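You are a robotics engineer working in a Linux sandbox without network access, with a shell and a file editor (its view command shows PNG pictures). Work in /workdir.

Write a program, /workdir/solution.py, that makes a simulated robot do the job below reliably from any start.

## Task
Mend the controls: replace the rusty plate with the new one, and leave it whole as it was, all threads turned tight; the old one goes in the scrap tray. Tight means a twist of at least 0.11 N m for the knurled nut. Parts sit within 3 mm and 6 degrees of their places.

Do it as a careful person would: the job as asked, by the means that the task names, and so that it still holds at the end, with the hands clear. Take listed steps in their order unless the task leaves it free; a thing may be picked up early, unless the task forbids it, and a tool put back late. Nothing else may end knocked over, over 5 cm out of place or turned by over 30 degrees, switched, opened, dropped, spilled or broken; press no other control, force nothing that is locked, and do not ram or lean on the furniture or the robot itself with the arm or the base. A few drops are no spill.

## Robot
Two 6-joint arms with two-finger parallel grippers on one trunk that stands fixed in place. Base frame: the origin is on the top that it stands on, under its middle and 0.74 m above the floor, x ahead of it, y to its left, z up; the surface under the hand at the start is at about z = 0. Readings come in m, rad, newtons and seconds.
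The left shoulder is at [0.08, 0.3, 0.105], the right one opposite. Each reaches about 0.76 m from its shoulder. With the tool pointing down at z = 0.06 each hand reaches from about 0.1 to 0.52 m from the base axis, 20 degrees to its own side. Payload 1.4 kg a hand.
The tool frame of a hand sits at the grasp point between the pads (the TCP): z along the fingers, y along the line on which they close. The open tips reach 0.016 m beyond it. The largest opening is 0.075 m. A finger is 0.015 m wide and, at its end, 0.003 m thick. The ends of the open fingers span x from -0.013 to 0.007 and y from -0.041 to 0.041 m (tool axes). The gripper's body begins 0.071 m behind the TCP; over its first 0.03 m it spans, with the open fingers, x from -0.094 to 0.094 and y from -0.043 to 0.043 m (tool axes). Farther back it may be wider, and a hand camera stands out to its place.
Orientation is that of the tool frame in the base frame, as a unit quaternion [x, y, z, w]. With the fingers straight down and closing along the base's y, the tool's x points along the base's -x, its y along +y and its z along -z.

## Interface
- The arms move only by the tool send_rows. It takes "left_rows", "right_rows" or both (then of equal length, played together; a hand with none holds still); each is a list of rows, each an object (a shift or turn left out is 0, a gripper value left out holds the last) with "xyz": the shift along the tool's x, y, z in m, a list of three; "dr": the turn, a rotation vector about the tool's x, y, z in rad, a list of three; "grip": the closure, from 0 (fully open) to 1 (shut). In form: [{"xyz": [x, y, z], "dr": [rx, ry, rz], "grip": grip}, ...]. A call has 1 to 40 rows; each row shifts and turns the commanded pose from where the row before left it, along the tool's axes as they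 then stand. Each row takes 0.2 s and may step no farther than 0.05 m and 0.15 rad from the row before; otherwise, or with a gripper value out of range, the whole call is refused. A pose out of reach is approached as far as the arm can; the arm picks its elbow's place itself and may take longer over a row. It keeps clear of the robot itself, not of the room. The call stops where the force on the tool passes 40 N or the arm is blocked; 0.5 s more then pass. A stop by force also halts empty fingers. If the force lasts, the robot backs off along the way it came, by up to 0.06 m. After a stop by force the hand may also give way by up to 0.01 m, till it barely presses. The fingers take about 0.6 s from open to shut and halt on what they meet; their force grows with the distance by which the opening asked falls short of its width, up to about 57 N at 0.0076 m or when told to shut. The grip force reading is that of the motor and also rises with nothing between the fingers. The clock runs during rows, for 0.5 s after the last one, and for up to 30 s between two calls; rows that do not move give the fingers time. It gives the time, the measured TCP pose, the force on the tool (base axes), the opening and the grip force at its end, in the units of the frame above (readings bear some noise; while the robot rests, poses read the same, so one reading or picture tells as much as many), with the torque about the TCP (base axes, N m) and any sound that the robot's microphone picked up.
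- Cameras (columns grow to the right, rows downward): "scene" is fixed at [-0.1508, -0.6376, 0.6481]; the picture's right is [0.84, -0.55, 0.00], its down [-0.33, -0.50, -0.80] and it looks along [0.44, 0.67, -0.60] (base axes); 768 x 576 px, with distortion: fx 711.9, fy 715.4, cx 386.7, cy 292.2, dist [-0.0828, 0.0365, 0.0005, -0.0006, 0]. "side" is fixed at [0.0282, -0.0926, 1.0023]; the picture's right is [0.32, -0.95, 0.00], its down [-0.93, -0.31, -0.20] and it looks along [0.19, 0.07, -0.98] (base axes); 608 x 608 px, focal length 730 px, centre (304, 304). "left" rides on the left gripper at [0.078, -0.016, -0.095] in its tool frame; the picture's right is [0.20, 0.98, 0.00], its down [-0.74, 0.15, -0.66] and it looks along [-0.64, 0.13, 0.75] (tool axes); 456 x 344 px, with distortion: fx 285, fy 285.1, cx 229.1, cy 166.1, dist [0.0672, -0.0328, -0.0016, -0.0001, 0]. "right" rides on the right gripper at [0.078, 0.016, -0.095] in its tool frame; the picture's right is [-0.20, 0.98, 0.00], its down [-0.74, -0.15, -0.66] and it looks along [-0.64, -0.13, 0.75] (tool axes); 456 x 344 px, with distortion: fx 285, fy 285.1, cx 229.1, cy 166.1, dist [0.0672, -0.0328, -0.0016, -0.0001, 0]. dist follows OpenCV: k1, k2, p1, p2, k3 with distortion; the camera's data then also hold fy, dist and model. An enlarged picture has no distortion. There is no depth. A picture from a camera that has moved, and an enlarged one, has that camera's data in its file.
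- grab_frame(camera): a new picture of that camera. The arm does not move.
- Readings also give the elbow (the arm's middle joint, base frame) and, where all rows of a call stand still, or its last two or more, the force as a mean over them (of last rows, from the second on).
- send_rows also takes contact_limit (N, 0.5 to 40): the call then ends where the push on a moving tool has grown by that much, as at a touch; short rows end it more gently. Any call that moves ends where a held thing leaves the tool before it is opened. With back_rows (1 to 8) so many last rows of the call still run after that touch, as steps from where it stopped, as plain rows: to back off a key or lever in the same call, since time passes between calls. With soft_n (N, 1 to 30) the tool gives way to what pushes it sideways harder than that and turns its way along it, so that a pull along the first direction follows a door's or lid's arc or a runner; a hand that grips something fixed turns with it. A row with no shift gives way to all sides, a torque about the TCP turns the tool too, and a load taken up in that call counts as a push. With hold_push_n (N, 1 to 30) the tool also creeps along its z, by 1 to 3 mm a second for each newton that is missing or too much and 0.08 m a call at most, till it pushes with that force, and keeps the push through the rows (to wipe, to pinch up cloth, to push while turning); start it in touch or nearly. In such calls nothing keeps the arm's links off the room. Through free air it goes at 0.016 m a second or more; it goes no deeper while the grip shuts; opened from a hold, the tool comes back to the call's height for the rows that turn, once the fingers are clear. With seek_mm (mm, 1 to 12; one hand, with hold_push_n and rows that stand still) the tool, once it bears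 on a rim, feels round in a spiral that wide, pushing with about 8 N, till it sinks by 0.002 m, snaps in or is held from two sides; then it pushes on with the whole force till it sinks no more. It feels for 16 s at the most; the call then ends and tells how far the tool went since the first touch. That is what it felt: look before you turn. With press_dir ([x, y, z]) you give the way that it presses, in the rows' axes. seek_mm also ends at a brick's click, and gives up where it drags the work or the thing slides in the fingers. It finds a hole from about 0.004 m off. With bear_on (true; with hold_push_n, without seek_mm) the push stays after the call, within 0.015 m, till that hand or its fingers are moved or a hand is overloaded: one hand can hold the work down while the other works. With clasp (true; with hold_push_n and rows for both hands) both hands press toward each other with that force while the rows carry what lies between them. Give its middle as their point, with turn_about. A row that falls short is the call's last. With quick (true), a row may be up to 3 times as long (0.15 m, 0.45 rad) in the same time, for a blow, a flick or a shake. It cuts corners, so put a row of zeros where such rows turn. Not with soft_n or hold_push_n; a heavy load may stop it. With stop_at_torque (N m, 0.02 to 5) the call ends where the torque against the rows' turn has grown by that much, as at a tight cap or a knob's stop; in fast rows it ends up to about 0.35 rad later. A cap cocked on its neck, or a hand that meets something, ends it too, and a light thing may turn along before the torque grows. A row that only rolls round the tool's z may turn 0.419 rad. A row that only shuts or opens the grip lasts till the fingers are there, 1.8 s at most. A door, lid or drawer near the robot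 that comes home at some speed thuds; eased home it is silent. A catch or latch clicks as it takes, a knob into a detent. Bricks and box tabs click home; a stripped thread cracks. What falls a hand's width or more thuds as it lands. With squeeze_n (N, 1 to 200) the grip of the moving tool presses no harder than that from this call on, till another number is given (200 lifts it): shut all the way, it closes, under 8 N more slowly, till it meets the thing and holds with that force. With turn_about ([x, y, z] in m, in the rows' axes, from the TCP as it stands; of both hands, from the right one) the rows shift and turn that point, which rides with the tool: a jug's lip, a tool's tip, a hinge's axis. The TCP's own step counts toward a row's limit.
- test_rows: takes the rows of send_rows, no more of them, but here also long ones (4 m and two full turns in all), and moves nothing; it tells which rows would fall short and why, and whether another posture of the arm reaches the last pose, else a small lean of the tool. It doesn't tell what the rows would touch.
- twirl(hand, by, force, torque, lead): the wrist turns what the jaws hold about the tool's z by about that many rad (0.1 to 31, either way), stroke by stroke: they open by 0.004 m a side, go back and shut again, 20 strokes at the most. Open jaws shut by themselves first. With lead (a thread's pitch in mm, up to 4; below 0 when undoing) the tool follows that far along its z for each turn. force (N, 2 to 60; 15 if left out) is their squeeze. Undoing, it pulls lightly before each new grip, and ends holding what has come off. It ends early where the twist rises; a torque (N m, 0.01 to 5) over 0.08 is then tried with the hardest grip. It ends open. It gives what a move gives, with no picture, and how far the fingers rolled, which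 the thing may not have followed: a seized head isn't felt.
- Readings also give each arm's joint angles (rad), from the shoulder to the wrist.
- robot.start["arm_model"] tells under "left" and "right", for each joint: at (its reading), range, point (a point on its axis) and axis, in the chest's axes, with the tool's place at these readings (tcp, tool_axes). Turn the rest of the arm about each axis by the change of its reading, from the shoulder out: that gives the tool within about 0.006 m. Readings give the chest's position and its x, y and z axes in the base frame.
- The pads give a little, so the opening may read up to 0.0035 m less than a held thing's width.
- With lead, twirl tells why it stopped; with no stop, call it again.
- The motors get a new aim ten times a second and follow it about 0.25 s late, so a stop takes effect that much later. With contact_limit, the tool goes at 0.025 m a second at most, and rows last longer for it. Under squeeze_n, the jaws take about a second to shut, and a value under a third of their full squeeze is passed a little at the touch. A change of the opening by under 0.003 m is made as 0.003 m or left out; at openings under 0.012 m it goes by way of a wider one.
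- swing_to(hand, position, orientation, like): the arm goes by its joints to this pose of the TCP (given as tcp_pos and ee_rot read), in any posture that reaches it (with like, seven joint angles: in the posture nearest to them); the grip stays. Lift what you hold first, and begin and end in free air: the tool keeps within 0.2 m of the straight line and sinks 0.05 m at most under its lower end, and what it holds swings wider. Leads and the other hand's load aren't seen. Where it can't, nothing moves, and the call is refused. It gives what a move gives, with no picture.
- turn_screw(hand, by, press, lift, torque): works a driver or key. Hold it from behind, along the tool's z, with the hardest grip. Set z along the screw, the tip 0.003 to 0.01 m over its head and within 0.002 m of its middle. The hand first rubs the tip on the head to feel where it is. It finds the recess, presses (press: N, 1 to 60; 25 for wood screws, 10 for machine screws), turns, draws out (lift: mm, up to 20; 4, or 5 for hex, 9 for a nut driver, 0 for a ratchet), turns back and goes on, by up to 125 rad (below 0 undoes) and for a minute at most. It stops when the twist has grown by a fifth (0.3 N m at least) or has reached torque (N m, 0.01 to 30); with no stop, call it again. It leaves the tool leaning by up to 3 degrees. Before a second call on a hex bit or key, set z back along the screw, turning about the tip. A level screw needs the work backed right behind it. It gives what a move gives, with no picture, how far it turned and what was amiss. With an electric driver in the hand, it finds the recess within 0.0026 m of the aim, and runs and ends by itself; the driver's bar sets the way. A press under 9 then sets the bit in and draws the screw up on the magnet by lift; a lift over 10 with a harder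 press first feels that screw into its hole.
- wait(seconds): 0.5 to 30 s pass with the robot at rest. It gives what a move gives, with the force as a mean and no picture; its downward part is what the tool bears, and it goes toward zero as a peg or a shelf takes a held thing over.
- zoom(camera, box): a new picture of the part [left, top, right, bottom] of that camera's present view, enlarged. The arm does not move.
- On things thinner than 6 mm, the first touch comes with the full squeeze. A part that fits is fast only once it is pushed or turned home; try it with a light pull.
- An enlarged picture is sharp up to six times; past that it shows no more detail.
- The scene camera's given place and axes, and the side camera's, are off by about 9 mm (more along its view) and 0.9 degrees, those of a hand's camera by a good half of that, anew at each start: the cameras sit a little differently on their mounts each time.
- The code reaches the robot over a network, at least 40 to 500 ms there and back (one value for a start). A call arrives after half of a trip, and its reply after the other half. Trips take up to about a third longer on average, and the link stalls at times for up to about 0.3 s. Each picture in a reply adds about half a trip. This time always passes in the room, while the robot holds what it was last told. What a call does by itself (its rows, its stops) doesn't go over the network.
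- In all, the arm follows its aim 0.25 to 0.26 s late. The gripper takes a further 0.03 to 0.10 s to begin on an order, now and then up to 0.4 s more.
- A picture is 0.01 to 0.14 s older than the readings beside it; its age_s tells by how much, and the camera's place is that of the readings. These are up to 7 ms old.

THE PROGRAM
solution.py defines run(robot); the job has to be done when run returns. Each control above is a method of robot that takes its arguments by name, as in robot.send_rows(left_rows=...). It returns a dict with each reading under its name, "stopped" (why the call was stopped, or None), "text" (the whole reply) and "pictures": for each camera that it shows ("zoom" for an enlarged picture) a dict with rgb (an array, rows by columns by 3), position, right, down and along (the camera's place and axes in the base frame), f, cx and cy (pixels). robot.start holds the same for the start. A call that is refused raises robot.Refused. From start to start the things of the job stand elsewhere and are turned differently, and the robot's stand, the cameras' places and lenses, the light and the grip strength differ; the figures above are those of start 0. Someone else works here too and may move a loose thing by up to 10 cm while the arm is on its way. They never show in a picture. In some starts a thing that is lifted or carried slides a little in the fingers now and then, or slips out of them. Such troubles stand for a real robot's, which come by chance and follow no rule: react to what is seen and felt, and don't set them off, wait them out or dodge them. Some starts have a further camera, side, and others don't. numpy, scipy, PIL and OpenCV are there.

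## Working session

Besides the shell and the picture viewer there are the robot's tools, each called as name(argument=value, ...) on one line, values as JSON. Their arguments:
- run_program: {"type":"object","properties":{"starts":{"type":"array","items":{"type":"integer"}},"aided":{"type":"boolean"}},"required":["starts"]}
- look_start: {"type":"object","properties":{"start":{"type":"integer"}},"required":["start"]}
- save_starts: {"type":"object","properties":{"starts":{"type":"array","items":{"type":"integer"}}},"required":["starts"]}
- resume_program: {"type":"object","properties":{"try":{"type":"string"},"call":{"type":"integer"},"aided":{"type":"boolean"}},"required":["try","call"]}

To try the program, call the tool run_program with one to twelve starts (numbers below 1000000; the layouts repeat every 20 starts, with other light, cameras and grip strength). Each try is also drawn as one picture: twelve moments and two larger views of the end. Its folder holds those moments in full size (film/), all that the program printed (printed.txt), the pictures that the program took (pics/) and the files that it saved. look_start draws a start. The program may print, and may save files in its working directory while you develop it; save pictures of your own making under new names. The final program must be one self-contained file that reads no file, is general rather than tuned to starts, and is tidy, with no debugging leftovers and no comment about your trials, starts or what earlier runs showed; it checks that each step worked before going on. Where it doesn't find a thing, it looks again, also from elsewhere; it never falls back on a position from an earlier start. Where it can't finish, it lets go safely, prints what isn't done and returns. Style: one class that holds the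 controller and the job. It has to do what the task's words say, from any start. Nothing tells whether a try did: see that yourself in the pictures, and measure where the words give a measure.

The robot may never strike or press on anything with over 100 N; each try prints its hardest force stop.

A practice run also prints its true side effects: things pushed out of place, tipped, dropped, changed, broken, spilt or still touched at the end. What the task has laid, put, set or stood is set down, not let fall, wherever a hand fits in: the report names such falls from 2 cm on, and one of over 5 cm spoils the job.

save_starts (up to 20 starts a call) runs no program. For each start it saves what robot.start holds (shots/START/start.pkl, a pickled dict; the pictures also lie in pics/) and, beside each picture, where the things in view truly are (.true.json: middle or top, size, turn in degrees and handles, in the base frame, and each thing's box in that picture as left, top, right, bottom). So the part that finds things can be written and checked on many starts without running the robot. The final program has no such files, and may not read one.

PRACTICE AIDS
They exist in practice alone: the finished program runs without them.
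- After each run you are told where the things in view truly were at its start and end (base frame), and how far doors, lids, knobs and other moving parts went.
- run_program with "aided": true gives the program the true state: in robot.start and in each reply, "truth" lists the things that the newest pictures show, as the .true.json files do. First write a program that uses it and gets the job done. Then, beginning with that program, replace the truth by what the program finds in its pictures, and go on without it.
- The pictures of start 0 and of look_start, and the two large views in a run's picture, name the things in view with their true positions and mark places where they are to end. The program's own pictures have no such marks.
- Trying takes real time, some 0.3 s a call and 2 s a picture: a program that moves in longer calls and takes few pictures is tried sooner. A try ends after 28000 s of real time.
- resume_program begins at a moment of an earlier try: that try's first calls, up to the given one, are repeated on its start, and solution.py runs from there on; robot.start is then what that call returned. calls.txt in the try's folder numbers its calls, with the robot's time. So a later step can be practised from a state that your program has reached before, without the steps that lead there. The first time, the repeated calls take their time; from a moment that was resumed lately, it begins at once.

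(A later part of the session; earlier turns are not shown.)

```bash
cd /workdir && sed -n 330,720p solution.py
```

```text
        paint(view, mask, shape, frame, 0.8 * MM)
    return result


def find_edges(view, channel, pixels, normals, reach):
    """How far outward from each pixel the channel falls most steeply, and a weight for that edge."""
    steps = np.arange(-reach - 3.5, reach + 3.51, 0.5)
    lines = pixels[:, None] + steps[None, :, None] * normals[:, None]
    along = np.c_[-normals[:, 1], normals[:, 0]][:, None]
    taps = np.arange(-6, 7, dtype=np.float32)
    kernel = -taps * np.exp(-taps ** 2 / 8)

    def fall_of(image):
        profile = sum(sample(image, lines + k * along) for k in (-1.5, 0, 1.5)) / 3
        return cv2.filter2D(profile, -1, kernel[None] / kernel[:6].sum())[:, 4:-4]

    steps, row = steps[4:-4], np.arange(len(pixels))
    fall = fall_of(view.channels[channel])
    if channel == "any":
        fall = np.linalg.norm(fall, axis=2)
    best = np.argmax((fall * np.exp(-0.5 * (steps / reach) ** 2))[:, 1:-1], 1) + 1
    strength = fall[row, best]
    # The channels are ratios, which shift a blurred edge; the plain colours place it truly.
    colours = fall_of(view.colour)
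    fall = (colours * colours[row, best][:, None]).sum(2)
    for _ in range(3):
        climb = (fall[row, best + 1] > fall[row, best]) * 1 - (fall[row, best - 1] > fall[row, best])
        best = np.clip(best + climb, 1, len(steps) - 2)
    before, peak, after = fall[row, best - 1], fall[row, best], fall[row, best + 1]
    offset = np.clip(0.5 * (before - after) / np.minimum(before - 2 * peak + after, -1e-9), -1, 1)
    weight = np.clip((strength - 0.05) / 0.15, 0, 1) * (peak >= np.maximum(before, after))
    return steps[best] + 0.5 * offset, weight


def sweep(view, frames, outlines, shifts, blur=2.0, least=0.0):
    """Shift each of a thing's poses in the camera to where it suits best; gives the scores and the new poses.

    Each outline point in view counts with the contrast across it, less the least that is expected.
    """
    smooth, scores, shifted = {}, [], []
    clear = (view.hidden == 0).astype(np.float32)
    for frame in frames:
        score, count = np.zeros(len(shifts)), 1
        for channel, points, normals in outlines(frame, 4 * blur, False):
            if channel not in smooth:
                smooth[channel] = cv2.GaussianBlur(view.channels[channel], (0, 0), blur)
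            pixels = project(view, points[None] + shifts[:, None])
            fall = (sample(smooth[channel], pixels - 2 * blur * normals)
                    - sample(smooth[channel], pixels + 2 * blur * normals))
            if channel == "any":
                fall = np.linalg.norm(fall, axis=2)
            score += ((np.clip(fall, -0.3, 0.5) - least) * inside(view, pixels) * sample(clear, pixels)).sum(1)
            count += len(points)
        scores.append(score.max() / count)
        shifted.append(pose(shifts[score.argmax()]) @ frame)
    return np.array(scores), shifted


def best_of(scores, frames):
    return frames[int(np.argmax(scores))]


def grid(span, step, heights=(0.0,)):
    line = np.arange(-span, span + step / 2, step)
    return np.stack(np.meshgrid(line, line, heights), -1).reshape(-1, 3)


def fit(view, frame, outlines, spread, reaches, prior=None, step=4.0):
    """Refine a thing's pose in the camera till its outlines lie on the picture's edges.

    spread gives how far the pose may stray from the prior: three shifts and three turns in the
    thing's own frame. The result tells the share of outline points that found their edge, their
    number, and the information that they hold about those six values.
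    """
    prior = frame if prior is None else prior
    stiffness = np.diag(1 / np.square(spread))
    for reach in reaches:
        groups = outlines(frame, step, True)
        if not groups:
            return SimpleNamespace(frame=frame, share=0.0, count=0, information=np.zeros((6, 6)))
        edges = [find_edges(view, channel, project(view, points), normals, reach)
                 for channel, points, normals in groups]
        offsets, weights = (np.concatenate(part) for part in zip(*edges))
        points, normals = (np.concatenate(part) for part in list(zip(*groups))[1:])
        rough = max(1.0, 0.25 * MM * view.focal / np.median(points[:, 2]))
        pull = np.c_[normals, -(normals * points[:, :2]).sum(1) / points[:, 2]] * view.focal / points[:, 2:]
        pull = pull @ frame[:3, :3]
        jacobian = np.c_[pull, np.cross(apply(inverse(frame), points), pull)]
        strayed = twist(inverse(prior) @ frame)
        change = np.zeros(6)
        for round_ in range(6):
            scale = max(0.6 * rough, reach / 3 * 0.7 ** round_)
            robust = weights / (1 + ((offsets - jacobian @ change) / scale) ** 2) ** 2 / rough ** 2
            information = jacobian.T @ (robust[:, None] * jacobian)
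            change = np.linalg.solve(information + stiffness, jacobian.T @ (robust * offsets) - stiffness @ strayed)
        good = (np.abs(offsets - jacobian @ change) < 1.2 * rough) & (weights > 0.3)
        frame = frame @ pose(change[:3], change[3:])
    return SimpleNamespace(frame=frame, share=good.mean(), count=int(good.sum()), information=information)


def outlines_of(view, solids):
    return lambda frame, step, clip: visible_outlines(view, solids, frame, step, clip)


def outlines_for(view, part, lying=np.eye(4)):
    """The outlines of a part, which has the pose lying in the frame that they are asked for."""
    return lambda frame, step, clip: visible_outlines(view, holes(part, frame @ lying) + [part.shape],
                                                      frame @ lying, step, clip)


def patches(view, mask, height):
    """Patches of a pixel mask as rectangles on the level plane at a height, the largest first."""
    mask = cv2.morphologyEx((mask & (view.hidden == 0)).astype(np.uint8), cv2.MORPH_OPEN, np.ones((2, 2)))
    mask = cv2.morphologyEx(mask, cv2.MORPH_CLOSE, np.ones((5, 5)))
    result = []
    for contour in cv2.findContours(mask, cv2.RETR_EXTERNAL, cv2.CHAIN_APPROX_NONE)[0]:
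        pixels = contour[:, 0]
        rays = np.c_[(pixels - view.centre) / view.focal, np.ones(len(pixels))] @ view.camera[:3, :3].T
        if len(pixels) < 12 or rays[:, 2].max() > -0.15:
            continue
        eye = view.camera[:3, 3]
        flat = (eye + rays * ((height - eye[2]) / rays[:, 2:]))[:, :2].astype(np.float32)
        middle, sides, angle = cv2.minAreaRect(flat)
        yaw = np.radians(angle) + (np.pi / 2 if sides[0] > sides[1] else 0)
        result.append(SimpleNamespace(middle=np.array(middle), length=max(sides), yaw=wrap(yaw, np.pi),
                                      area=cv2.contourArea(flat)))
    return sorted(result, key=lambda patch: -patch.area)


def coloured(view, kind):
    """The pixels whose colour, against that of the table, is that of the jig's block or of the tray."""
    light, warm, brass, red = (cv2.GaussianBlur(view.channels[name], (0, 0), 1.0)
                               for name in ("light", "warm", "brass", "red"))
    if kind == "jig":
        return (warm > 0.25) & (red > 0.15) & (red < 0.8) & (red > 0.9 * brass) & (light < 0.1)
    return (red > 0.6) & (brass < 0.2 * red)


def is_rusty(view, frame):
    """Whether the plate at a pose in the camera is of the colour of rust."""
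    face = np.array(list(product(range(-12, 13, 4), range(-68, 69, 4), [2]))) * MM
    pixels = project(view, apply(frame, face))
    shown = inside(view, pixels) & (sample(view.hidden, pixels[None])[0] == 0)
    return np.median(sample(view.channels["red"], pixels[None])[0][shown]) > 0.19


def from_above(view, channel, height):
    """A channel laid out on the level plane at a height: the grid's points, its values, and where they show."""
    eye, along = view.camera[:3, 3], view.camera[:3, 2]
    points = (eye + along * (height - eye[2]) / along[2] + grid(120 * CELL, CELL)).reshape(241, 241, 3)
    seen = apply(inverse(view.camera), points)
    pixels = project(view, seen)
    shown = inside(view, pixels) & (seen[..., 2] > 0.02) & (sample(view.hidden, pixels) == 0)
    values = sample(cv2.GaussianBlur(view.channels[channel], (0, 0), 0.8), pixels)
    return points, values, cv2.erode(shown.astype(np.float32), np.ones((3, 3)))


def round_guesses(view, part):
    """Where a view has spots of a round part's size and colour: their strengths, and points on their rays."""
    points, values, shown = from_above(view, part.shape.channel, part.middle[2])
    radius = part.size[0] / 2 / CELL
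    core, fine = (cv2.GaussianBlur(values * shown, (0, 0), share * radius)
                  / (cv2.GaussianBlur(shown, (0, 0), share * radius) + 1e-6) for share in (0.5, 0.3))
    steps = [np.round(2 * radius * np.array([np.cos(angle), np.sin(angle)])).astype(int)
             for angle in np.linspace(0, 2 * np.pi, 12, endpoint=False)]
    falls = np.sort([np.clip(core - np.roll(fine, step, (0, 1)), -0.2, 0.5) * np.roll(shown, step, (0, 1))
                     for step in steps], 0)
    score = cv2.GaussianBlur((falls[:7].mean(0) + falls.mean(0)) / 2 * shown, (0, 0), 1.5)
    peaks = (score == cv2.dilate(score, np.ones((9, 9)))) & (score > 0.1)
    return score[peaks], points[peaks]


def plate_guesses(view):
    """Level poses at which the edges in a view run as those of a plate would, the best first."""
    places, fields = [], []
    for height in np.array([2, 12, 22, 32, 45, 64]) * MM:
        points, values, shown = from_above(view, "any", height)
        field = (((cv2.Scharr(values, -1, 1, 0) + 1j * cv2.Scharr(values, -1, 0, 1)) / 32) ** 2).sum(2)
        places.append(points.reshape(-1, 3) - (0, 0, 2 * MM))
        fields.append(np.fft.fft2(field / (np.abs(field) + 0.04 ** 2) * shown, (320, 320)))
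    cells = np.fft.fftfreq(320, 1 / 320) * CELL
    guesses = []
    for yaw, narrowed in product(np.radians(np.arange(0, 180, 5)), (1, 0.75)):
        local = (cells[None] + 1j * cells[:, None]) * np.exp(-1j * yaw)
        local = local.real / narrowed + 1j * local.imag
        rims = [(local - 1j * np.clip(local.imag, -63 * MM, 63 * MM), 16.7 * MM)]
        rims += [(local - 1j * y, 5.3 * MM) for y in POSTS]
        pattern = np.zeros((320, 320), complex)
        for arm, radius in rims:
            near = np.abs(np.abs(arm) - radius) < 3 * CELL
            pattern[near] += np.exp(2j * (np.angle(arm[near]) + yaw) - 0.5 * ((np.abs(arm[near]) - radius) / CELL) ** 2)
        spectrum = np.fft.fft2(pattern).conj() / np.abs(pattern).sum()
        for points, field in zip(places, fields):
            score = np.fft.ifft2(field * spectrum).real[:241, :241].ravel()
            guesses.append((score.max(), upright(points[score.argmax()], yaw)))
    kept = []
    for _, frame in sorted(guesses, key=lambda guess: -guess[0]):
        if all(np.linalg.norm(frame[:3, 3] - other[:3, 3]) > 0.025 or abs(frame[:3, 1] @ other[:3, 0]) > 0.3
               for other in kept):
            kept.append(frame)
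    return kept[:8]


class Unfinished(Exception):
    """A step could not be done."""


class Slipped(Exception):
    """The held thing has left the fingers."""


class Mender:
    """Controls both arms and does the job."""

    def __init__(self, robot):
        self.robot = robot
        self.state = dict(robot.start)
        self.model = robot.start["arm_model"]
        self.aim = {hand: self.reading(hand) for hand in SIDE}
        self.trim = {hand: np.zeros(6) for hand in SIDE}
        self.lens = {hand: make_view(robot.start["pictures"][hand]) for hand in SIDE}
        self.mount = {hand: inverse(self.reading(hand)) @ self.lens[hand].camera for hand in SIDE}
        self.white = dict.fromkeys(SIDE)
        # What the readings get wrong: six joint angles, then a shift and a turn of the arm's foot.
        spread = np.r_[np.radians([1, 1.5, 1.5, 4, 3, 3]), 0.02, 0.02, 0.006, np.radians([0.6, 0.6, 0.6])]
        self.errors = {hand: np.zeros(12) for hand in SIDE}
        self.doubt = {hand: np.diag(spread ** 2) for hand in SIDE}
        self.slack = {hand: np.eye(4) for hand in SIDE}
        self.sightings = dict.fromkeys(SIDE, 0)
        self.hand = None
        self.held = None
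        self.jig = None
        self.knobs = [make_part("knob", post, True) for post in range(3)]
        self.nuts = [make_part("nut", post, True) for post in range(3)]
        self.rusty = make_part("rusty plate", 1, True)
        self.new = make_part("new plate", 1)
        self.tray = make_part("tray")
        self.friction = [0.0] * 3
        self.snaps = 0
        self.laid, self.seen_in_tray = False, 0

    # ------------------------------------------------------------ where the working hand is

    def reading(self, hand=None):
        hand = hand or self.hand
        return pose(self.state[hand + "_tcp_pos"], Rotation.from_quat(self.state[hand + "_ee_rot"]).as_matrix())

    def angles(self):
        return np.array(self.state[self.hand + "_joint angles"])[JOINTS]

    def width(self):
        return self.state[self.hand + "_width"]

    def push(self):
        """How hard the tool presses down, in N; below 0 it pulls."""
        return self.state[self.hand + "_contact_force"][2]

    def chain(self, angles):
        """The TCP pose at these joint angles, and how it moves with each joint."""
        model = self.model[self.hand]
        frame, pivots, axes = pose(self.robot.start["chest position"]), [], []
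        for joint, angle in zip(JOINTS, angles):
            point, axis = np.array(model["point"][joint]), np.array(model["axis"][joint])
            axis = axis / np.linalg.norm(axis)
            pivots.append(apply(frame, point))
            axes.append(frame[:3, :3] @ axis)
            frame = frame @ pose(point, axis * (angle - model["at"][joint])) @ pose(-point)
        frame = frame @ pose(model["tcp"], Rotation.from_matrix(np.transpose(model["tool_axes"])).as_matrix())
        return frame, np.c_[np.cross(axes, frame[:3, 3] - pivots), axes].T

    def modelled(self, angles):
        errors = self.errors[self.hand]
        frame, jacobian = self.chain(angles + errors[:6])
        return self.slack[self.hand] @ pose(errors[6:9], errors[9:]) @ frame, jacobian

    def tool(self):
        """The best estimate of where the tool truly is."""
        angles = self.angles()
        return self.modelled(angles)[0] @ inverse(self.chain(angles)[0]) @ self.reading()

    def learn(self, found):
        """Update the arm's errors from the jig's pose in a picture (a Kalman step).

        What the lasting errors do not explain is put down to play in the joints, and kept as slack.
        """
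        hand = self.hand
        seen = self.jig @ inverse(found.frame) @ inverse(self.mount[hand])
        spin = np.kron(np.eye(2), self.jig[:3, :3])
        carry = lever(seen[:3, 3] - self.jig[:3, 3]) @ spin
        blur = carry @ np.linalg.inv(found.information / 4 + 100 * np.eye(6)) @ carry.T
        play = np.diag(np.r_[[0.7 * MM] * 3, np.radians([0.25] * 3)] ** 2)
        doubt = self.doubt[hand] + np.diag(np.r_[[1e-4] * 6, 2e-4, 2e-4, 5e-5, 0, 0, 4e-4] ** 2)
        before = self.errors[hand].copy()
        self.slack[hand] = np.eye(4)
        for _ in range(3):
            frame = self.tool()
            jacobian = np.c_[self.modelled(self.angles())[1], lever(frame[:3, 3])]
            gain = doubt @ jacobian.T @ np.linalg.inv(jacobian @ doubt @ jacobian.T + play + blur)
            self.errors[hand] = before + gain @ (gap(frame, seen) + jacobian @ (self.errors[hand] - before))
        self.doubt[hand] = (np.eye(12) - gain @ jacobian) @ doubt
        frame = self.tool()
        rest = play @ np.linalg.solve(play + blur, gap(frame, seen))
        self.slack[hand] = pose(frame[:3, 3] + rest[:3], rest[3:]) @ pose(-frame[:3, 3])
        self.sightings[hand] += 1

    def solve(self, target, angles=None):
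        """Joint angles for a true tool pose, and what remains; at a joint's end the tool leans."""
        low, high = np.array(self.model[self.hand]["range"])[JOINTS].T + [[0.015], [-0.015]]
        weights = np.r_[1, 1, 1, 0.02, 0.02, 0.02]
        angles = self.angles() if angles is None else angles
        for _ in range(40):
            frame, jacobian = self.modelled(angles)
            miss = gap(frame, target)
            free = np.ones(6, bool)
            for _ in range(2):
                step = np.zeros(6)
                step[free] = np.linalg.lstsq(weights[:, None] * jacobian[:, free], weights * miss, rcond=None)[0]
                free &= ~(((angles >= high) & (step > 0)) | ((angles <= low) & (step < 0)))
            if np.abs(step).max() < 2e-5:
                break
            angles = np.clip(angles + step * min(1, 0.3 / np.abs(step).max()), low, high)
        return angles, miss

    def reaches(self, target, lean=0.005):
        """Whether the arm gets to a pose, with the fingers and the camera clear of its own foot."""
        angles, miss = self.solve(target, self.solve(self.facing(target[:3, 3]))[0])
        tip, camera = apply(self.chain(angles)[0], [(0, 0, 0), (0.094, 0, -0.09)]) - (*self.shoulder(), 0)
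        cramped = np.hypot(*tip[:2]) < 0.125 or (np.hypot(*camera[:2]) < 0.075 and camera[2] < 0.18)
        return np.linalg.norm(miss[:3]) < MM and np.linalg.norm(miss[3:]) < lean and not cramped

    def shoulder(self):
        return np.array([SHOULDER[0], SHOULDER[1] * SIDE[self.hand]])

    def facing(self, point, turn=0.0):
        """The tool pointing down at a point, turned from the way in which the arm reaches farthest."""
        away = np.asarray(point[:2]) - self.shoulder()
        return pointing_down(point, np.arctan2(away[1], away[0]) + turn)

    def turn_of(self, frame):
        return wrap(heading(frame) - heading(self.facing(frame[:3, 3])))

    # ------------------------------------------------------------ moving

    def call(self, control, **arguments):
        reply = getattr(self.robot, control)(**arguments)
        self.state.update({key: value for key, value in reply.items() if key != "pictures"})
        self.snaps += "snap" in reply["text"]
        return reply

    def send(self, rows, **options):
        """Play some rows; tells whether they ran to their end."""
        reply = self.call("send_rows", **{self.hand + "_rows": rows}, **options)
        cut_short = reply["stopped"] or "out of reach" in reply["text"]
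        if cut_short:
            self.aim[self.hand], self.trim[self.hand] = self.reading(), np.zeros(6)
        if self.held and not self.holding(self.held):
            self.let_go()
            raise Slipped
        return not cut_short

    def holding(self, part):
        return part.widths[0] < self.width() < part.widths[1]

    def leave(self):
        """Take the held part to be loose from now on, about where the fingers had it."""
        if self.held:
            self.held.frame, self.held = self.tool() @ self.held.grip, None

    def let_go(self):
        """Lower what the fingers may still have till it rests on something, and open them."""
        depth = self.foot_height() + 0.01 if self.held and self.width() > MM else 0
        self.aim[self.hand], self.trim[self.hand] = self.reading(), np.zeros(6)
        self.leave()
        if depth:
            self.move(raised(self.tool(), -depth), step=0.004, contact_limit=8)
        self.open_to(min(self.width() + 0.015, OPEN))

    def foot_height(self):
        return (self.tool() @ self.held.grip)[2, 3]

    def rows_through(self, targets, step, turn_step):
        """Rows that go on from the last aim in straight lines through true tool poses, each with the aim after it."""
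        start, trim, angles = self.aim[self.hand], self.trim[self.hand], self.angles()
        anchor = inverse(self.chain(angles)[0]) @ self.reading()
        for target in targets:
            angles = self.solve(target, angles)[0]
            end = self.chain(angles)[0] @ anchor
            end = pose(end[:3, 3] + trim[:3], trim[3:]) @ pose(rotation=end[:3, :3])
            shift, turn = np.split(twist(inverse(start) @ end), 2)
            count = int(max(1, np.ceil(np.linalg.norm(shift) / step), np.ceil(np.linalg.norm(turn) / turn_step)))
            for index in range(count):
```

```bash
cd /workdir && sed -n 720,1060p solution.py
```

```text
            for index in range(count):
                axes = pose(rotation=turn * index / count)[:3, :3]
                yield ({"xyz": (axes.T @ shift / count).tolist(), "dr": (turn / count).tolist()},
                       start @ pose(shift * (index + 1) / count, turn * (index + 1) / count))
            start = end

    def move(self, *targets, step=0.025, turn_step=0.13, opening=None, **options):
        """Go through some poses, setting the fingers first if asked; tells whether nothing cut that short."""
        rows = [] if opening is None else [({"grip": 1 - opening / OPEN}, self.aim[self.hand])]
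        rows += self.rows_through(targets, step, turn_step)
        for first in range(0, len(rows), 40):
            batch, aims = zip(*rows[first:first + 40])
            self.aim[self.hand] = aims[-1]
            if not self.send(list(batch), **options):
                return False
        return True

    def near(self, target, across, height, angle=0.02):
        rest = gap(self.tool(), target)
        return np.linalg.norm(rest[:2]) < across and abs(rest[2]) < height and np.linalg.norm(rest[3:]) < angle

    def settle(self, target, across=MM, height=MM, angle=0.02, tries=6):
        """Nudge the soft arm till the tool is as near to the target as it reaches, or bears on something."""
        target = self.modelled(self.solve(target)[0])[0]
        for _ in range(tries):
            if self.near(target, across, height, angle) or self.push() > 8:
                return
            self.trim[self.hand] = np.clip(gap(self.reading(), self.aim[self.hand]), -TRIM, TRIM)
            self.move(target)

    def route(self, target, height=CLEAR):
        """The poses on the way to a target, at a height that clears the work."""
        start, end = (raised(frame, max(0, height - frame[2, 3])) for frame in (self.tool(), target))
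        stops = [start] if self.tool()[2, 3] < height else []
        if abs(self.turn_of(end) - self.turn_of(start)) > 1.5:
            stops.append(self.facing((start[:3, 3] + end[:3, 3]) / 2, (self.turn_of(start) + self.turn_of(end)) / 2))
        return stops + [end] + ([target] if target[2, 3] < height else [])

    def travel(self, target, height=CLEAR):
        """Go to a pose by its route; of the trim only that against sag is kept."""
        self.trim[self.hand] = np.clip(self.trim[self.hand], 0, (0, 0, 0.01, 0, 0, 0))
        return self.move(*self.route(target, height))

    def keeps_clear(self, target):
        """Ask the robot whether the arm stays off its own body on the route to a pose, and a little beyond it."""
        inward = np.r_[self.shoulder() - target[:2, 3], 0]
        beyond = pose(8 * MM * (inward / np.linalg.norm(inward) - (0, 0, 1))) @ target
        rows = [row for row, _ in self.rows_through(self.route(target) + [beyond], 1, 2)]
        return "body" not in self.robot.test_rows(**{self.hand + "_rows": rows})["text"]

    def rest(self):
        self.travel(pointing_down((0.24, 0.37 * SIDE[self.hand], 0.14), 0), 0.12)

    def use(self, hand):
        """Make a hand the working one, with the other out of its way."""
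        if hand != self.hand and self.hand:
            self.rest()
        self.hand = hand
        if self.jig is not None and self.sightings[hand] < 3:
            self.calibrate_arm()

    def use_nearer(self, point):
        self.use("left" if point[1] > 0 else "right")

    def open_to(self, width):
        self.leave()
        self.send([{"grip": 1 - width / OPEN}])

    # ------------------------------------------------------------ looking

    def look(self, point=None, span=None, past_load=True):
        """A picture from the hand; with a point, enlarged to span m around it."""
        hand = self.hand
        to_camera = inverse(self.mount[hand])
        if point is None:
            picture = self.robot.grab_frame(camera=hand)["pictures"][hand]
        else:
            lens, seen = self.lens[hand], apply(to_camera @ inverse(self.tool()), point)
            half = np.clip(span / 2 * lens.focal / seen[2], 38, lens.size[0] / 2) * lens.size / lens.size[0]
            middle = np.clip(project(lens, seen), half, lens.size - half)
            box = [int(round(value)) for value in np.r_[middle - half, middle + half]]
            picture = self.robot.zoom(camera=hand, box=box)["pictures"]["zoom"]
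        view = make_view(picture, self.white[hand])
        if point is None and self.white[hand] is None:
            self.white[hand] = view.white
        view.camera = self.tool() @ self.mount[hand]
        for shape in gripper(self.width()):
            paint(view, view.hidden, shape, to_camera, 1.2 * MM)
        if self.held and past_load:
            paint(view, view.hidden, self.held.shape, to_camera @ self.held.grip, 3 * MM)
        return view

    def calibrate_camera(self):
        """Find how the camera sits on its mount from where the open fingertips show."""
        hand = self.hand
        for attempt in range(4):
            self.open_to(OPEN)
            self.travel(pointing_down((0.28 - 0.03 * attempt, (0.32 + 0.03 * attempt) * SIDE[hand], 0.14), 0))
            self.look()
            view, width = self.look(apply(self.tool(), (0, 0, 8 * MM)), 0.125), self.width()
            view.hidden[:] = 0

            def outlines(frame, step, clip):
                groups = visible_outlines(view, fingertips(width), frame, step, clip)
                ends = [apply(inverse(frame), points)[:, 2] > MM for _, points, _ in groups]
                return [(name, points[end], normals[end]) for (name, points, normals), end in zip(groups, ends)
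                        if end.any()]

            nominal = inverse(self.mount[hand])
            shifts = grid(12 * MM, 0.8 * MM, np.arange(-18, 19, 3) * MM)
            found = fit(view, best_of(*sweep(view, [nominal], outlines, shifts, 1.5)), outlines,
                        [0.02] * 3 + [0.006] * 3, (6, 4, 3, 2, 2), nominal, 2)
            if found.share > 0.85 and found.count > 120:
                self.mount[hand] = inverse(found.frame)
                return
        raise Unfinished(f"the {hand} camera does not show the fingertips")

    def jig_solids(self):
        """The jig with what is on it now, the highest things first."""
        solids = []
        for y, knob, nut in zip(POSTS, self.knobs, self.nuts):
            solids.append(placed(KNOB, pose((0, y, KNOB_SEAT))) if knob.fitted else placed(SHAFT, pose((0, y, 0))))
            solids.append(placed(NUT, pose((0, y, NUT_SEAT)), not knob.fitted) if nut.fitted
                          else placed(BUSH, pose((0, y, 0))))
        if self.rusty.fitted or self.new.fitted:
            solids.append(placed(PLATE, pose((0, 0, PLATE_SEAT)), False))
        solids += [placed(POT, pose((0, y, 0))) for y in POSTS]
        return solids + [JIG_WIRING, JIG_BLOCK, JIG_BASE]

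    def fit_jig(self, view, expected, span):
        """The jig's fit in a view, sought within span m of where it is expected; None if not there."""
        outlines = outlines_of(view, self.jig_solids())
        if span:
            frames = [expected @ upright((0, 0, 0), yaw) for yaw in np.radians([-8, -4, 0, 4, 8])]
            start = best_of(*sweep(view, frames, outlines, grid(span, 3 * MM) @ expected[:3, :3].T))
            found = fit(view, start, outlines, [0.02] * 3 + [0.1] * 3, (12, 10, 8, 6, 4, 3, 2, 2))
        else:
            found = fit(view, expected, outlines, [3 * MM] * 3 + [0.008] * 3, (7, 5, 3, 2, 2))
        return found if found.share > 0.75 and found.count > 50 else None

    def sight(self):
        """Measure the tool's pose against the jig."""
        view = self.look()
        expected = inverse(view.camera) @ self.jig
        for span in (0, 0.015) if self.sightings[self.hand] else (0.045,):
            found = self.fit_jig(view, expected, span)
            if found:
                self.learn(found)
                return True
        return False

    def over_jig(self, place, yaw=0.0):
        """A pose from which the hand's camera has the jig in plain view."""
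        return pointing_down(apply(upright((place[0], place[1], 0.135), yaw), (-0.02, 0, 0)), yaw)

    def jig_patches(self, view):
        near_tray = cv2.dilate(coloured(view, "tray").astype(np.uint8), np.ones((9, 9))) > 0
        found = patches(view, coloured(view, "jig") & ~near_tray, 35 * MM)
        return [patch for patch in found if patch.area > 6e-4 and 0.1 < patch.middle[0] < 0.42]

    def find_jig(self):
        """Survey the table, then look closely at what may be the jig."""
        for hand, x, y, yaw in (("left", 0.26, 0.24, 1.5), ("right", 0.26, 0.24, 1.5), ("left", 0.2, 0.16, 1.2),
                                ("right", 0.2, 0.16, 1.2), ("left", 0.31, 0.2, 1.8), ("right", 0.31, 0.2, 1.8)):
            if self.held and hand != self.hand:
                continue
            self.use(hand)
            self.travel(pointing_down((x, y * SIDE[hand], 0.15), -yaw * SIDE[hand]))
            for patch in self.jig_patches(self.look())[:2]:
                if patch.middle[1] * SIDE[hand] > -0.04 and self.examine_jig(patch.middle):
                    return
        raise Unfinished("the jig was not found")

    def examine_jig(self, place):
        for _ in range(3):
            self.travel(self.over_jig(place))
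            view = self.look()
            seen = self.jig_patches(view)
            if not seen:
                return False
            place = seen[0].middle
            expected = inverse(view.camera) @ upright((*place, 0), seen[0].yaw)
            found = self.fit_jig(view, expected, 0.03) if seen[0].length > 0.14 else None
            if found:
                world = view.camera @ found.frame
                self.jig = upright((world[0, 3], world[1, 3], 0), heading(world))
                self.learn(found)
                return True
        return False

    def calibrate_arm(self):
        """See the jig from several postures, which tells the errors of the arm's readings."""
        side = SIDE[self.hand]
        for y, yaw, height in ((0.03, 0, 0.135), (0.05, -0.7, 0.12), (0.06, -1.4, 0.11), (0.02, -0.8, 0.105)):
            target = self.over_jig(apply(self.jig, (0, y * side, 0)), heading(self.jig) + yaw * side)
            self.travel(raised(target, height - target[2, 3]))
            self.sight()
        if self.sightings[self.hand] < 3:
            raise Unfinished(f"the {self.hand} camera does not show the jig")

    def hover(self, target):
        """Go to a pose over the jig, given as a function, and make sure that the jig is still there."""
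        self.travel(target())
        if not self.sight():
            self.travel(self.over_jig(self.jig[:3, 3]))
            if not self.sight():
                self.find_jig()
            self.travel(target())
            self.sight()

    def approach(self, target, above=25 * MM):
        """Come down to a pose at the jig, given as a function, and check it in pictures."""
        self.hover(lambda: raised(target(), above))
        self.settle(raised(target(), above), 2 * MM, 3 * MM)
        self.move(target(), step=0.008)
        self.sight()
        self.settle(target())

    def on_jig(self, post, height):
        return apply(self.jig, (0, POSTS[post], height))

    def seat(self, part):
        """The pose that a part has when it is fitted."""
        height = {"knob": KNOB_SEAT, "nut": NUT_SEAT}.get(part.kind, PLATE_SEAT)
        return upright(self.on_jig(part.post, height), heading(self.jig))

    # ------------------------------------------------------------ finding loose parts

    def others(self, part):
        return [other for other in (*self.knobs, *self.nuts, self.rusty, self.new, self.tray) if other is not part]

    def surroundings(self, part, small=True):
        """All that is known to stand about, but for one part, with or without loose small ones."""
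        solids = [placed(shape, self.jig) for shape in self.jig_solids() if shape is not JIG_WIRING]
        for other in self.others(part):
            if other.seen and (small or not other.round):
                shapes = TRAY_WALLS if other is self.tray else [other.shape]
                solids += [placed(shape, other.frame) for shape in shapes]
        return solids

    def match(self, view, part, frame, span, yaws=(0.0,), doubt=0.5 * MM):
        """A part's pose in a view, sought within span m of a pose whose height is in some doubt; None if not there."""
        lying = pose(rotation=frame[:3, :3]) if part.round else np.eye(4)
        outlines, expected = outlines_for(view, part, lying), inverse(view.camera) @ frame @ inverse(lying)
        if part.round:
            start = best_of(*sweep(view, [expected], outlines, grid(span, 0.5 * MM) @ view.camera[:3, :3]))
            found = fit(view, start, outlines, [5 * MM + doubt, 5 * MM + doubt, doubt, 0.01, 0.01, 0.01], (8, 6, 4, 3))
        else:
            frames = [expected @ upright((0, 0, 0), yaw) for yaw in yaws]
            shifts = grid(span, max(2 * MM, span / 16)) @ view.camera[:3, :3]
            fits = [fit(view, start, outlines, [0.02, 0.02, doubt, 0.02, 0.02, 0.1], (8, 6, 4, 3, 2, 2), step=3)
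                    for start in (expected, best_of(*sweep(view, frames, outlines, shifts, least=0.1)))]
            found = fits[0] if fits[0].share > 0.95 else max(fits, key=lambda found: found.count)
        if found.share > (0.45 if part.round else 0.7) and found.count > 30:
            return view.camera @ found.frame @ lying
        return None

    def spot(self, part, span):
        """Look for a part within span m of where it was; tells whether it is there."""
        view = self.close_up(part, apply(part.frame, part.middle), 0.045 + 2 * span) if part.round else self.look()
        frame = self.match(view, part, part.frame, span)
        part.seen = frame is not None
        if part.seen:
            part.frame = frame
        return part.seen

    def viewpoints(self, part):
        """Poses from which to look for a part: over the place where it is thought to be, then all round it."""
        guess, hand = part.frame[:2, 3].copy(), self.hand
        rings = [(0, 0, turn) for turn in (0, 1.2, -1.2)]
        rings += [(radius, angle, turn) for turn in (0, 1.2, -1.2) for radius, count in ((0.08, 4), (0.16, 6))
                  for angle in np.linspace(0, 2 * np.pi, count, endpoint=False)]
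        for radius, angle, turn in rings:
            x, y = guess + radius * np.array([np.sin(angle), np.cos(angle)])
            if part.round:
                self.use(hand if y * SIDE[hand] > -0.06 else OTHER[hand])
            target = self.facing((np.clip(x, 0.2, self.jig[0, 3] + 0.1), y, 0.135), turn) @ pose((0.025, 0, 0))
            if self.reaches(target, 0.3):
                yield target

    def search(self, part):
        """Find a part whose place is only guessed."""
        finder = self.find_round if part.round else self.find_tray if part is self.tray else self.find_plate
        part.seen = False
        for target in self.viewpoints(part):
            if not self.held and self.width() < OPEN - 5 * MM:
                self.move(raised(self.tool(), max(0, CLEAR - self.tool()[2, 3])))
                self.open_to(OPEN)
            self.travel(target)
            frame = finder(self.look(), part)
            if frame is not None:
                part.frame, part.seen = frame, True
                return
        raise Unfinished(f"a {part.kind} was not found")

    def find_tray(self, view, part):
        for patch in patches(view, coloured(view, "tray"), 0.028)[:1]:
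            if patch.area > 1e-3:
                frame = self.match(view, part, upright((*patch.middle, 0)), 0.08, np.radians(np.arange(0, 180, 5)))
                return None if frame is None else upright((*frame[:2, 3], 0), heading(frame))
        return None

    def find_plate(self, view, part):
        outlines = outlines_for(view, part)
        for guess, roll in product(plate_guesses(view), (0, 0.6, -0.6)):
            found = fit(view, inverse(view.camera) @ guess @ pose(rotation=(0, roll, 0)), outlines,
                        [0.01, 0.01, 0.015, 0.2, 0.3, 0.1], (8, 6, 5, 4, 3, 2, 2), step=3)
            frame, eye = view.camera @ found.frame, inverse(found.frame)[:3, 3]
            lies = -0.01 < apply(frame, PLATE.vertices)[:, 2].min() < 0.07 and frame[0, 3] < self.jig[0, 3] + 0.13
            shows = found.share > 0.86 and found.count > 95 and eye[2] > 0.4 * np.linalg.norm(eye)
            if lies and shows and tilt(frame) < 1.2:
                if is_rusty(view, found.frame) == (part is self.rusty):
                    return self.from_two_sides(part, view, frame)
        return None

    def from_two_sides(self, plate, view, frame):
        """A plate's pose with the help of a second view, since one outline leaves its roll and height in doubt."""
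        place = (min(frame[0, 3], self.jig[0, 3] + 0.1), frame[1, 3], 0.125)
        targets = [target for target in (self.facing(place, turn) for turn in TURNS) if self.reaches(target, 0.3)]
        if not targets:
            return frame
        self.travel(min(targets, key=lambda target: abs(target[:3, 0] @ self.tool()[:3, 0] - 0.2)))
        views = (view, self.look())

        def fits(start, roll_spread):
            return [fit(view, inverse(view.camera) @ start, outlines_for(view, plate),
                        [0.01, 0.01, 0.01, 0.1, roll_spread, 0.05], (8, 6, 4, 3, 2, 2), step=3) for view in views]

        to_camera = inverse(views[1].camera)
        ray = np.outer(np.linspace(-0.12, 0.12, 25), to_camera[:3, :3] @ (frame - view.camera)[:3, 3])
        rolled = [frame @ pose(rotation=(0, roll + np.arcsin(frame[2, 0]), 0)) for roll in np.linspace(-1.2, 1.2, 25)]
        slid = sweep(views[1], [to_camera @ start for start in rolled], outlines_for(views[1], plate), ray, 1.5, 0.1)[1]
        frame = max(rolled + [views[1].camera @ start for start in slid],
                    key=lambda start: sum(found.count + 100 * found.share for found in fits(start, 0.005)))
        blur = np.diag(np.r_[[MM] * 3, [0.01] * 3] ** 2)
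        information, pull = np.diag(1 / np.r_[[0.01] * 3, [0.1] * 3] ** 2), np.zeros(6)
        for view, found in zip(views, fits(frame, 0.1)):
            weight = np.linalg.inv(np.linalg.inv(found.information / 16 + np.eye(6)) + blur) * (found.share > 0.7)
            information, pull = information + weight, pull + weight @ twist(inverse(frame) @ view.camera @ found.frame)
        return frame @ pose(*np.split(np.linalg.solve(information, pull), 2))
```

```bash
cd /workdir && sed -n 1060,1400p solution.py
```

```text
    def find_round(self, view, part):
        """Look closely at the spots in a view that may be a lost knob or nut."""
        to_camera, eye = inverse(view.camera), view.camera[:3, 3]
        if part.kind == "knob":
            base, above = np.zeros_like(view.hidden), np.zeros_like(view.hidden)
            paint(view, base, JIG_BASE, to_camera @ self.jig, 2 * MM)
            for shape in self.jig_solids()[:-1]:
                paint(view, above, shape, to_camera @ self.jig, 0)
            view.hidden |= base & ~above
        scores, points = round_guesses(self.without_alike(view, part), part)
        scores -= np.linalg.norm(points[:, :2] - part.frame[:2, 3], axis=1)
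        points = points[np.argsort(-scores)]
        ground, heights = relief(self.surroundings(part, small=False)), np.arange(60, -1, -1) * MM
        for point in points[points[:, 0] < self.jig[0, 3] + 0.215][:5]:
            ray = eye + np.outer((heights + part.middle[2] - eye[2]) / (point[2] - eye[2]), point - eye)
            point = ray[np.argmax(ground(ray) >= heights)]
            frame = None if self.accounted_for(part, point) else self.lying(part, point)[1]
            if frame is not None and not self.accounted_for(part, apply(frame, part.middle)):
                return self.identify(part, frame)
        return None

    def alike(self, part):
        """The poses that the other parts of a kind are known to have."""
        return [self.seat(other) if other.fitted else other.frame for other in self.others(part)
                if other.kind == part.kind and (other.fitted or other.seen)]

    def without_alike(self, view, part):
        for frame in self.alike(part):
            paint(view, view.hidden, part.shape, inverse(view.camera) @ frame, MM)
        return view

    def close_up(self, part, point, span):
        """An enlarged view of a round part at a point, in which what stands in front of it is marked as hidden."""
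        view = self.without_alike(self.look(point, span), part)
        for shape in self.surroundings(part, small=False):
            faces = ConvexHull(shape.vertices).equations
            between = faces[np.argmax(faces @ (*point, 1))]
            if between @ (*point, 1) > 4 * MM and between @ view.camera[:, 3] < 0:
                paint(view, view.hidden, shape, inverse(view.camera), 1.5 * MM)
        return view

    def accounted_for(self, part, point):
        return any(np.linalg.norm(apply(frame, part.middle) - point) < 0.7 * part.size[0] for frame in self.alike(part))

    def lying(self, part, point, scores=0.0):
        """Add an enlarged picture to the scores of the ways in which a round part may lie; gives the best pose too."""
        view = self.close_up(part, point, 0.06)
        frames = [inverse(view.camera) @ pose(point) @ rest for rest in resting_poses(part)]
        outlines = outlines_for(view, part)
        contrasts, frames = sweep(view, frames, outlines, grid(12 * MM, 0.8 * MM) @ view.camera[:3, :3])
        shares = [fit(view, frame, outlines, [5 * MM] * 3 + [0.01] * 3, (6, 4, 3)).share for frame in frames]
        scores = scores + contrasts + shares
        return scores, self.match(view, part, view.camera @ best_of(scores, frames), MM, doubt=10 * MM)

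    def identify(self, part, frame):
        """How a round part lies, from close by and from two sides, since one outline can mean two poses."""
        scores = 0.0
        for turn in (-0.8, 0.8):
            point = apply(frame, part.middle)
            self.travel(self.facing((min(point[0], self.jig[0, 3] + 0.1), point[1], max(CLEAR, point[2] + 0.05)), turn))
            scores, frame = self.lying(part, point, scores)
            if frame is None:
                return None
        if part.kind == "nut" and frame[:3, 2] @ part.frame[:3, 2] < 0:    # its two faces look the same
            frame = flipped(part, frame)
        lowest = apply(frame, part.shape.vertices)[:, 2].min()
        return raised(frame, -lowest) if lowest < 6 * MM else frame

    # ------------------------------------------------------------ taking and setting down

    def fits_in(self, ground, target, part, opening):
        """Whether the arm reaches a pose with the hand clear of the relief, and of what may stand behind the work."""
        points = apply(target, hand_points(part.size[0], opening))
        behind = 2 * (points[:, 0] - max(self.jig[0, 3] + 0.12, apply(target, (0, 0, TIP))[0] + 0.025))
        return ((points[:, 2] + part.give > np.maximum(ground(points), behind)).all()
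                and self.reaches(target) and self.reaches(raised(target, 0.03)) and self.keeps_clear(target))

    def grasp(self, part, frame):
        """The best tool pose and opening with which to take a part as it lies; None if there is none."""
        middle, axis, shifts = apply(frame, part.middle), frame[:3, 2], [0]
        if not part.round:
            middle[2] = max(middle[2] - abs(frame[2, 0]) * part.size[0] / 2, MM)
            along = heading(self.jig) - SIDE[self.hand] * np.pi / 2
            yaws = along + wrap(heading(frame) - heading(self.jig), np.pi) + np.array([0, np.pi])
            shifts = np.array([0, 25, -25, 50, -50] if abs(frame[2, 0]) < 0.35 else []) * MM
        elif abs(axis[2]) < 0.95:
            yaws = np.arctan2(axis[1], axis[0]) + np.array([0, np.pi])
        else:
            yaws = heading(self.facing(middle)) + TURNS
        options = []
        for (rank, yaw), shift in product(enumerate(yaws), shifts):
            point = middle + shift * frame[:3, 1]
            turn = self.turn_of(pointing_down(point, yaw))
            if abs(turn) < ROLL + 0.15:
                down = self.facing(point, np.clip(turn, -ROLL, ROLL))
                square = np.arctan2(-axis @ down[:3, 0], axis[2])
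                for lean, opening in product(LEANS, (part.opening, part.size[0] + 8 * MM)):
                    cost = abs(wrap(lean - square)) + rank * (0.003 if part.round else 0.3) + 12 * abs(shift)
                    options.append((cost - 0.1 * opening, leaning(raised(down, -part.depth), lean), opening))
        ground = relief(self.surroundings(part))
        return next(((target, opening) for _, target, opening in sorted(options, key=lambda option: option[0])
                     if self.fits_in(ground, target, part, opening)), None)

    def take(self, part, frame):
        """Shut the fingers on a part that lies at a pose; tells whether they hold it."""
        self.send([{"grip": 1.0}], squeeze_n=part.squeeze)
        if self.holding(part):
            self.hold(part, inverse(self.tool()) @ frame)
        return self.holding(part)

    def hold(self, part, frame):
        """Note the grip on a part that lay at a pose in the tool's frame; the pads centre it and set it square."""
        middle = apply(frame, part.middle) * (1, 0, 1)
        part.grip = (pose(middle, (0, np.arctan2(frame[0, 2], frame[2, 2]), 0))
                     @ upright(-part.middle, 0 if part.round else np.pi / 2))
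        part.spin = (0 if part.fitted else part.spin) + np.arctan2(frame[1, 0], frame[1, 1])
        part.fitted, part.seen, self.held = False, False, part

    def lift(self, height):
        """Raise the held part; tells whether it came. One that stays fast on its post is left there as fitted."""
        part, start = self.held, self.tool()
        self.trim[self.hand][2] = max(self.trim[self.hand][2], 0)
        for more in (0, 10 * MM, 20 * MM) if part.kind == "knob" else (0,):
            target = raised(start, height + more)
            self.move(target, step=0.005)
            if self.push() > -6.5 or self.tool()[2, 3] > target[2, 3] - 8 * MM:
                return True
        self.move(start, step=0.005)
        part.fitted = True
        self.withdraw(part)
        return False

    def withdraw(self, part):
        self.open_to(part.opening)
        self.move(raised(self.tool(), 0.03), step=0.01)
        self.sight()

    def take_from_seat(self, part):
        """Take a knob or a plate off the posts."""
        plan = self.grasp(part, self.seat(part))
        if plan is None:
            raise Unfinished(f"a {part.kind} is out of reach")
        relative = inverse(self.seat(part)) @ plan[0]
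        self.open_to(plan[1])
        self.approach(lambda: self.seat(part) @ relative)
        if self.take(part, self.seat(part)):
            self.lift(SHAFT_TOP + 12 * MM - self.seat(part)[2, 3])
        else:
            part.fitted, part.frame = False, self.seat(part)
            self.open_to(plan[1])

    def pick(self, part):
        """Pick up a loose part where it was seen; tells whether that worked.

        If it does not show from over its place, it is sought anew; if it hides so again, it is tried for all the same.
        """
        plan = self.grasp(part, part.frame)
        if plan is None:
            self.drag(part)
            return False
        relative = inverse(part.frame) @ plan[0]
        self.open_to(plan[1])
        if not self.travel(raised(plan[0], 0.03)):
            return False
        part.missed = not self.spot(part, 0.015) and not part.missed
        if part.missed:
            return False
        self.settle(raised(part.frame @ relative, 0.03), 2 * MM, 3 * MM)
        self.move(part.frame @ relative, step=0.008)
        self.spot(part, 6 * MM)
        self.settle(part.frame @ relative, 1.5 * MM, 0.8 * MM, 0.03)
        if not self.take(part, part.frame):
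            part.seen = False
            self.open_to(plan[1])
            return False
        return self.lift(0.025)

    def way_out(self, part):
        """The level shift that takes a part onto the freest ground; a plate may push small parts aside."""
        ground = relief(self.surroundings(part, small=part.round))
        level = upright(apply(part.frame, part.middle), heading(part.frame))
        around = apply(level, grid(1, 0.1) * (part.size / 2 + 0.012))

        def hindrance(way):
            remote = max(0.09, abs(part.frame[0, 3] + way[0] - self.jig[0, 3]))
            effort = 0.02 * np.linalg.norm(way) - 0.015 * SIDE[self.hand] * way[1]
            return ground(around + way).mean() + ground(around + way / 2).mean() / 2 + effort + 0.2 * remote

        return min((apply(upright((0, 0, 0), angle), (length, 0, 0))
                    for angle in np.arange(16) * np.pi / 8 for length in (0.015, 0.025, 0.035, 0.05)), key=hindrance)

    def drag(self, part):
        """Draw a part that the fingers cannot get round onto free ground.

        The shut fingertips press on a round part; of a plate, their corner is set squarely into the middle hole.
        """
        ground, way = relief(self.surroundings(part)), self.way_out(part)
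        along, middle = way / np.linalg.norm(way), apply(part.frame, part.middle)
        if part.round:
            height = np.ptp(apply(part.frame, part.shape.vertices)[:, 2])
            top, slope, leans = middle + (0, 0, height / 2), (0, 0, 0), [0]
        else:
            top, slope, leans = middle + (0, 0, MM), np.cross((0, 0, 1), part.frame[:3, 2]), [-0.5, -0.35]
        square = pose(top, slope) @ pose(-top)

        def merit(level):
            points = apply(square @ level, hand_points(0, 0))
            points = points[points[:, 2] > top[2] + 4 * MM]
            hold = 2 * MM * (abs(level[:3, 1] @ along) - level[2, 0])
            return self.reaches(square @ level, 0.1) + min(0, np.min(points[:, 2] - ground(points))) + hold

        level = max((leaning(self.facing(top - MM * along, turn) @ pose((-4 * MM * lean, 0, 0)), lean)
                     for turn in TURNS for lean in leans), key=merit)
        if self.travel(raised(square @ level, 0.03)):
            self.spot(part, 0.01)
            shift = apply(part.frame, part.middle) - middle
            start, end = pose(shift) @ square @ level, pose(shift + way - (0, 0, 0 if part.round else top[2])) @ level
            self.open_to(0)
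            self.settle(start @ pose((0, 0, -6 * MM)), MM, 1.5 * MM)
            self.move(start @ pose((0, 0, 7 * MM)), step=0.004)
            for goal in [end] if part.round else [pose(0.01 * along) @ end, end]:
                self.move(raised(goal, -7 * MM), step=0.004)
                self.move(pose((*np.clip(gap(self.tool(), goal)[:2], -0.02, 0.02), -7 * MM)) @ goal, step=0.004)
            self.aim[self.hand], self.trim[self.hand] = self.reading(), np.zeros(6)
            self.move(raised(self.tool(), 0.03), step=0.01)
        for other in (*self.knobs, *self.nuts):
            other.seen = other.seen and np.linalg.norm(other.frame[:3, 3] - middle - way) > part.size[1] / 2 + 0.02
        part.seen = False

    def measure_grip(self):
        """See how the held part sits between the fingers."""
        part, to_camera = self.held, inverse(self.mount[self.hand])
        if part.round:
            view = self.look(apply(self.tool() @ part.grip, part.middle), 0.05, past_load=False)
            spread, span = [2 * MM, 0.3 * MM, 0.7 * MM, 0.005, 0.03, 0.001], 7 * MM
        else:
            view = self.look(past_load=False)
            spread, span = [0.5 * MM, 3 * MM, 2 * MM, 0.05, 0.1, 0.01], 10 * MM
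        outlines = outlines_for(view, part)
        shifts = np.outer(np.linspace(-span, span, 41), to_camera[:3, 0])
        found = fit(view, best_of(*sweep(view, [to_camera @ part.grip], outlines, shifts)), outlines,
                    spread, (10, 8, 6, 4, 3, 2), step=3)
        if found.share > 0.6 and found.count > 20:
            part.grip = self.mount[self.hand] @ found.frame

    def placing(self, part, spots):
        """The spot and tool pose at which the held round part comes down on the table as upright as may be."""
        square = wrap(np.pi - np.arctan2(part.grip[0, 2], part.grip[2, 2]))
        ground, body = relief(self.surroundings(part)), apply(part.grip, part.shape.vertices)
        for lean, spot, turn in product(sorted(LEANS, key=lambda lean: abs(lean - square)), spots, TURNS):
            target = self.facing(spot, turn) @ pose(rotation=(0, lean, 0))
            middle = apply(target @ part.grip, part.middle)
            lowest = apply(target, np.r_[body, fingertips(0)[0].vertices])[:, 2].min()
            target = pose((*(spot - middle)[:2], -lowest)) @ target
            if self.fits_in(ground, target, part, part.opening):
                return spot, target
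        raise Unfinished(f"there is no free place for a {part.kind}")

    def bare(self, view, spot):
        """Whether there is nothing but the table around a spot."""
        disc = grid(0.026, 0.002)
        disc = spot + disc[np.linalg.norm(disc, axis=1) < 0.026]
        pixels = project(view, apply(inverse(view.camera), disc))
        shown = inside(view, pixels) & (sample(view.hidden, pixels[None])[0] == 0)
        if shown.mean() < 0.4:
            return False
        light, warm, red = sample(cv2.GaussianBlur(view.channels["any"], (0, 0), 1), pixels[None])[0][shown].T
        odd = (np.abs(light - np.median(light)) > 0.4) | (np.abs(warm) > 0.2) | (np.abs(red) > 0.2)
        return odd.mean() < 0.02 and abs(np.median(light)) < 0.45

    def set_down(self, target, ease=0.0):
        """Lower the held part till it or the fingertips touch, ease up a little if asked, let go and draw back.

        Tells whether it did; where something is in the way, it keeps hold.
        """
        if not self.travel(raised(target, 0.04)):
            return False
        self.move(raised(target, 6 * MM), step=0.015)
        self.move(raised(target, -2 * MM), step=0.003)
        if self.tool()[2, 3] < target[2, 3] + 0.012:
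            self.settle(target, 5 * MM, 1.5 * MM, 0.05, 2)
        if self.tool()[2, 3] > target[2, 3] + 0.018:
            self.move(raised(target, 0.04), step=0.01)
            return False
        if ease:
            self.settle(raised(self.tool(), ease), 5 * MM, 1.5 * MM, 0.05, 3)
        self.open_to(self.held.opening)
        self.move(raised(target, 30 * MM), step=0.01)
        return True

    def park(self):
        """Set the held knob or nut down on a bare spot beside the jig, as near to its post as may be."""
        part = self.held
        self.measure_grip()
        row = 1 if part.kind == "knob" else -1
        taken = [other.frame[:3, 3] for other in self.others(part) if other.seen and other.round]
        spots = [apply(self.jig, (side * x, y, 0)) for side in (row, -row) for x in (0.078, 0.105)
                 for y in sorted(np.arange(-4, 5) * 0.024, key=lambda y: abs(y - POSTS[part.post]))]
        spots = [spot for spot in spots if all(np.linalg.norm(spot - other) > 0.04 for other in taken)]
        while True:
            spot, target = self.placing(part, spots)
            self.travel(self.facing((*spot[:2], CLEAR)))
            if self.bare(self.look(), spot) and self.set_down(target):
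                break
            spots = [other for other in spots if other is not spot]
        if tilt(target @ part.grip) < 0.1:
            part.frame = upright(spot, heading(part.frame))
            self.spot(part, 0.015)

    def stand(self, part):
        """Work toward having a loose knob or nut upright on the table, where its post's hand can take it squarely.

        One that lies otherwise is taken with the tool leaning one way and set down with it leaning the other.
        """
        if self.held:
            self.park()
        if not part.seen:
            self.search(part)
        self.use_nearer(self.on_jig(part.post, 0))
        plan = self.grasp(part, part.frame)
        if plan and tilt(part.frame) < 0.1 and abs(part.frame[2, 3]) < 5 * MM and tilt(plan[0]) > np.pi - 0.03:
            return True
        if plan is None or tilt(part.frame) > 0.3:
            self.use_nearer(part.frame[:3, 3])
        self.pick(part)
        return False

    # ------------------------------------------------------------ turning the nuts

    def over_nut(self, post, height, turn=0.0):
        """The tool at a post, with its tips a height above the plate."""
        return self.facing(self.on_jig(post, NUT_SEAT + TIP + height), turn)

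    def stroke_range(self, post):
        """The turns of the tool between which it stays upright over a post."""
        ends = []
        for sign in (-1, 1):
            turn = 0.3
            while turn < 1.85 and self.reaches(self.over_nut(post, 8 * MM, sign * (turn + 0.1))):
                turn += 0.1
```

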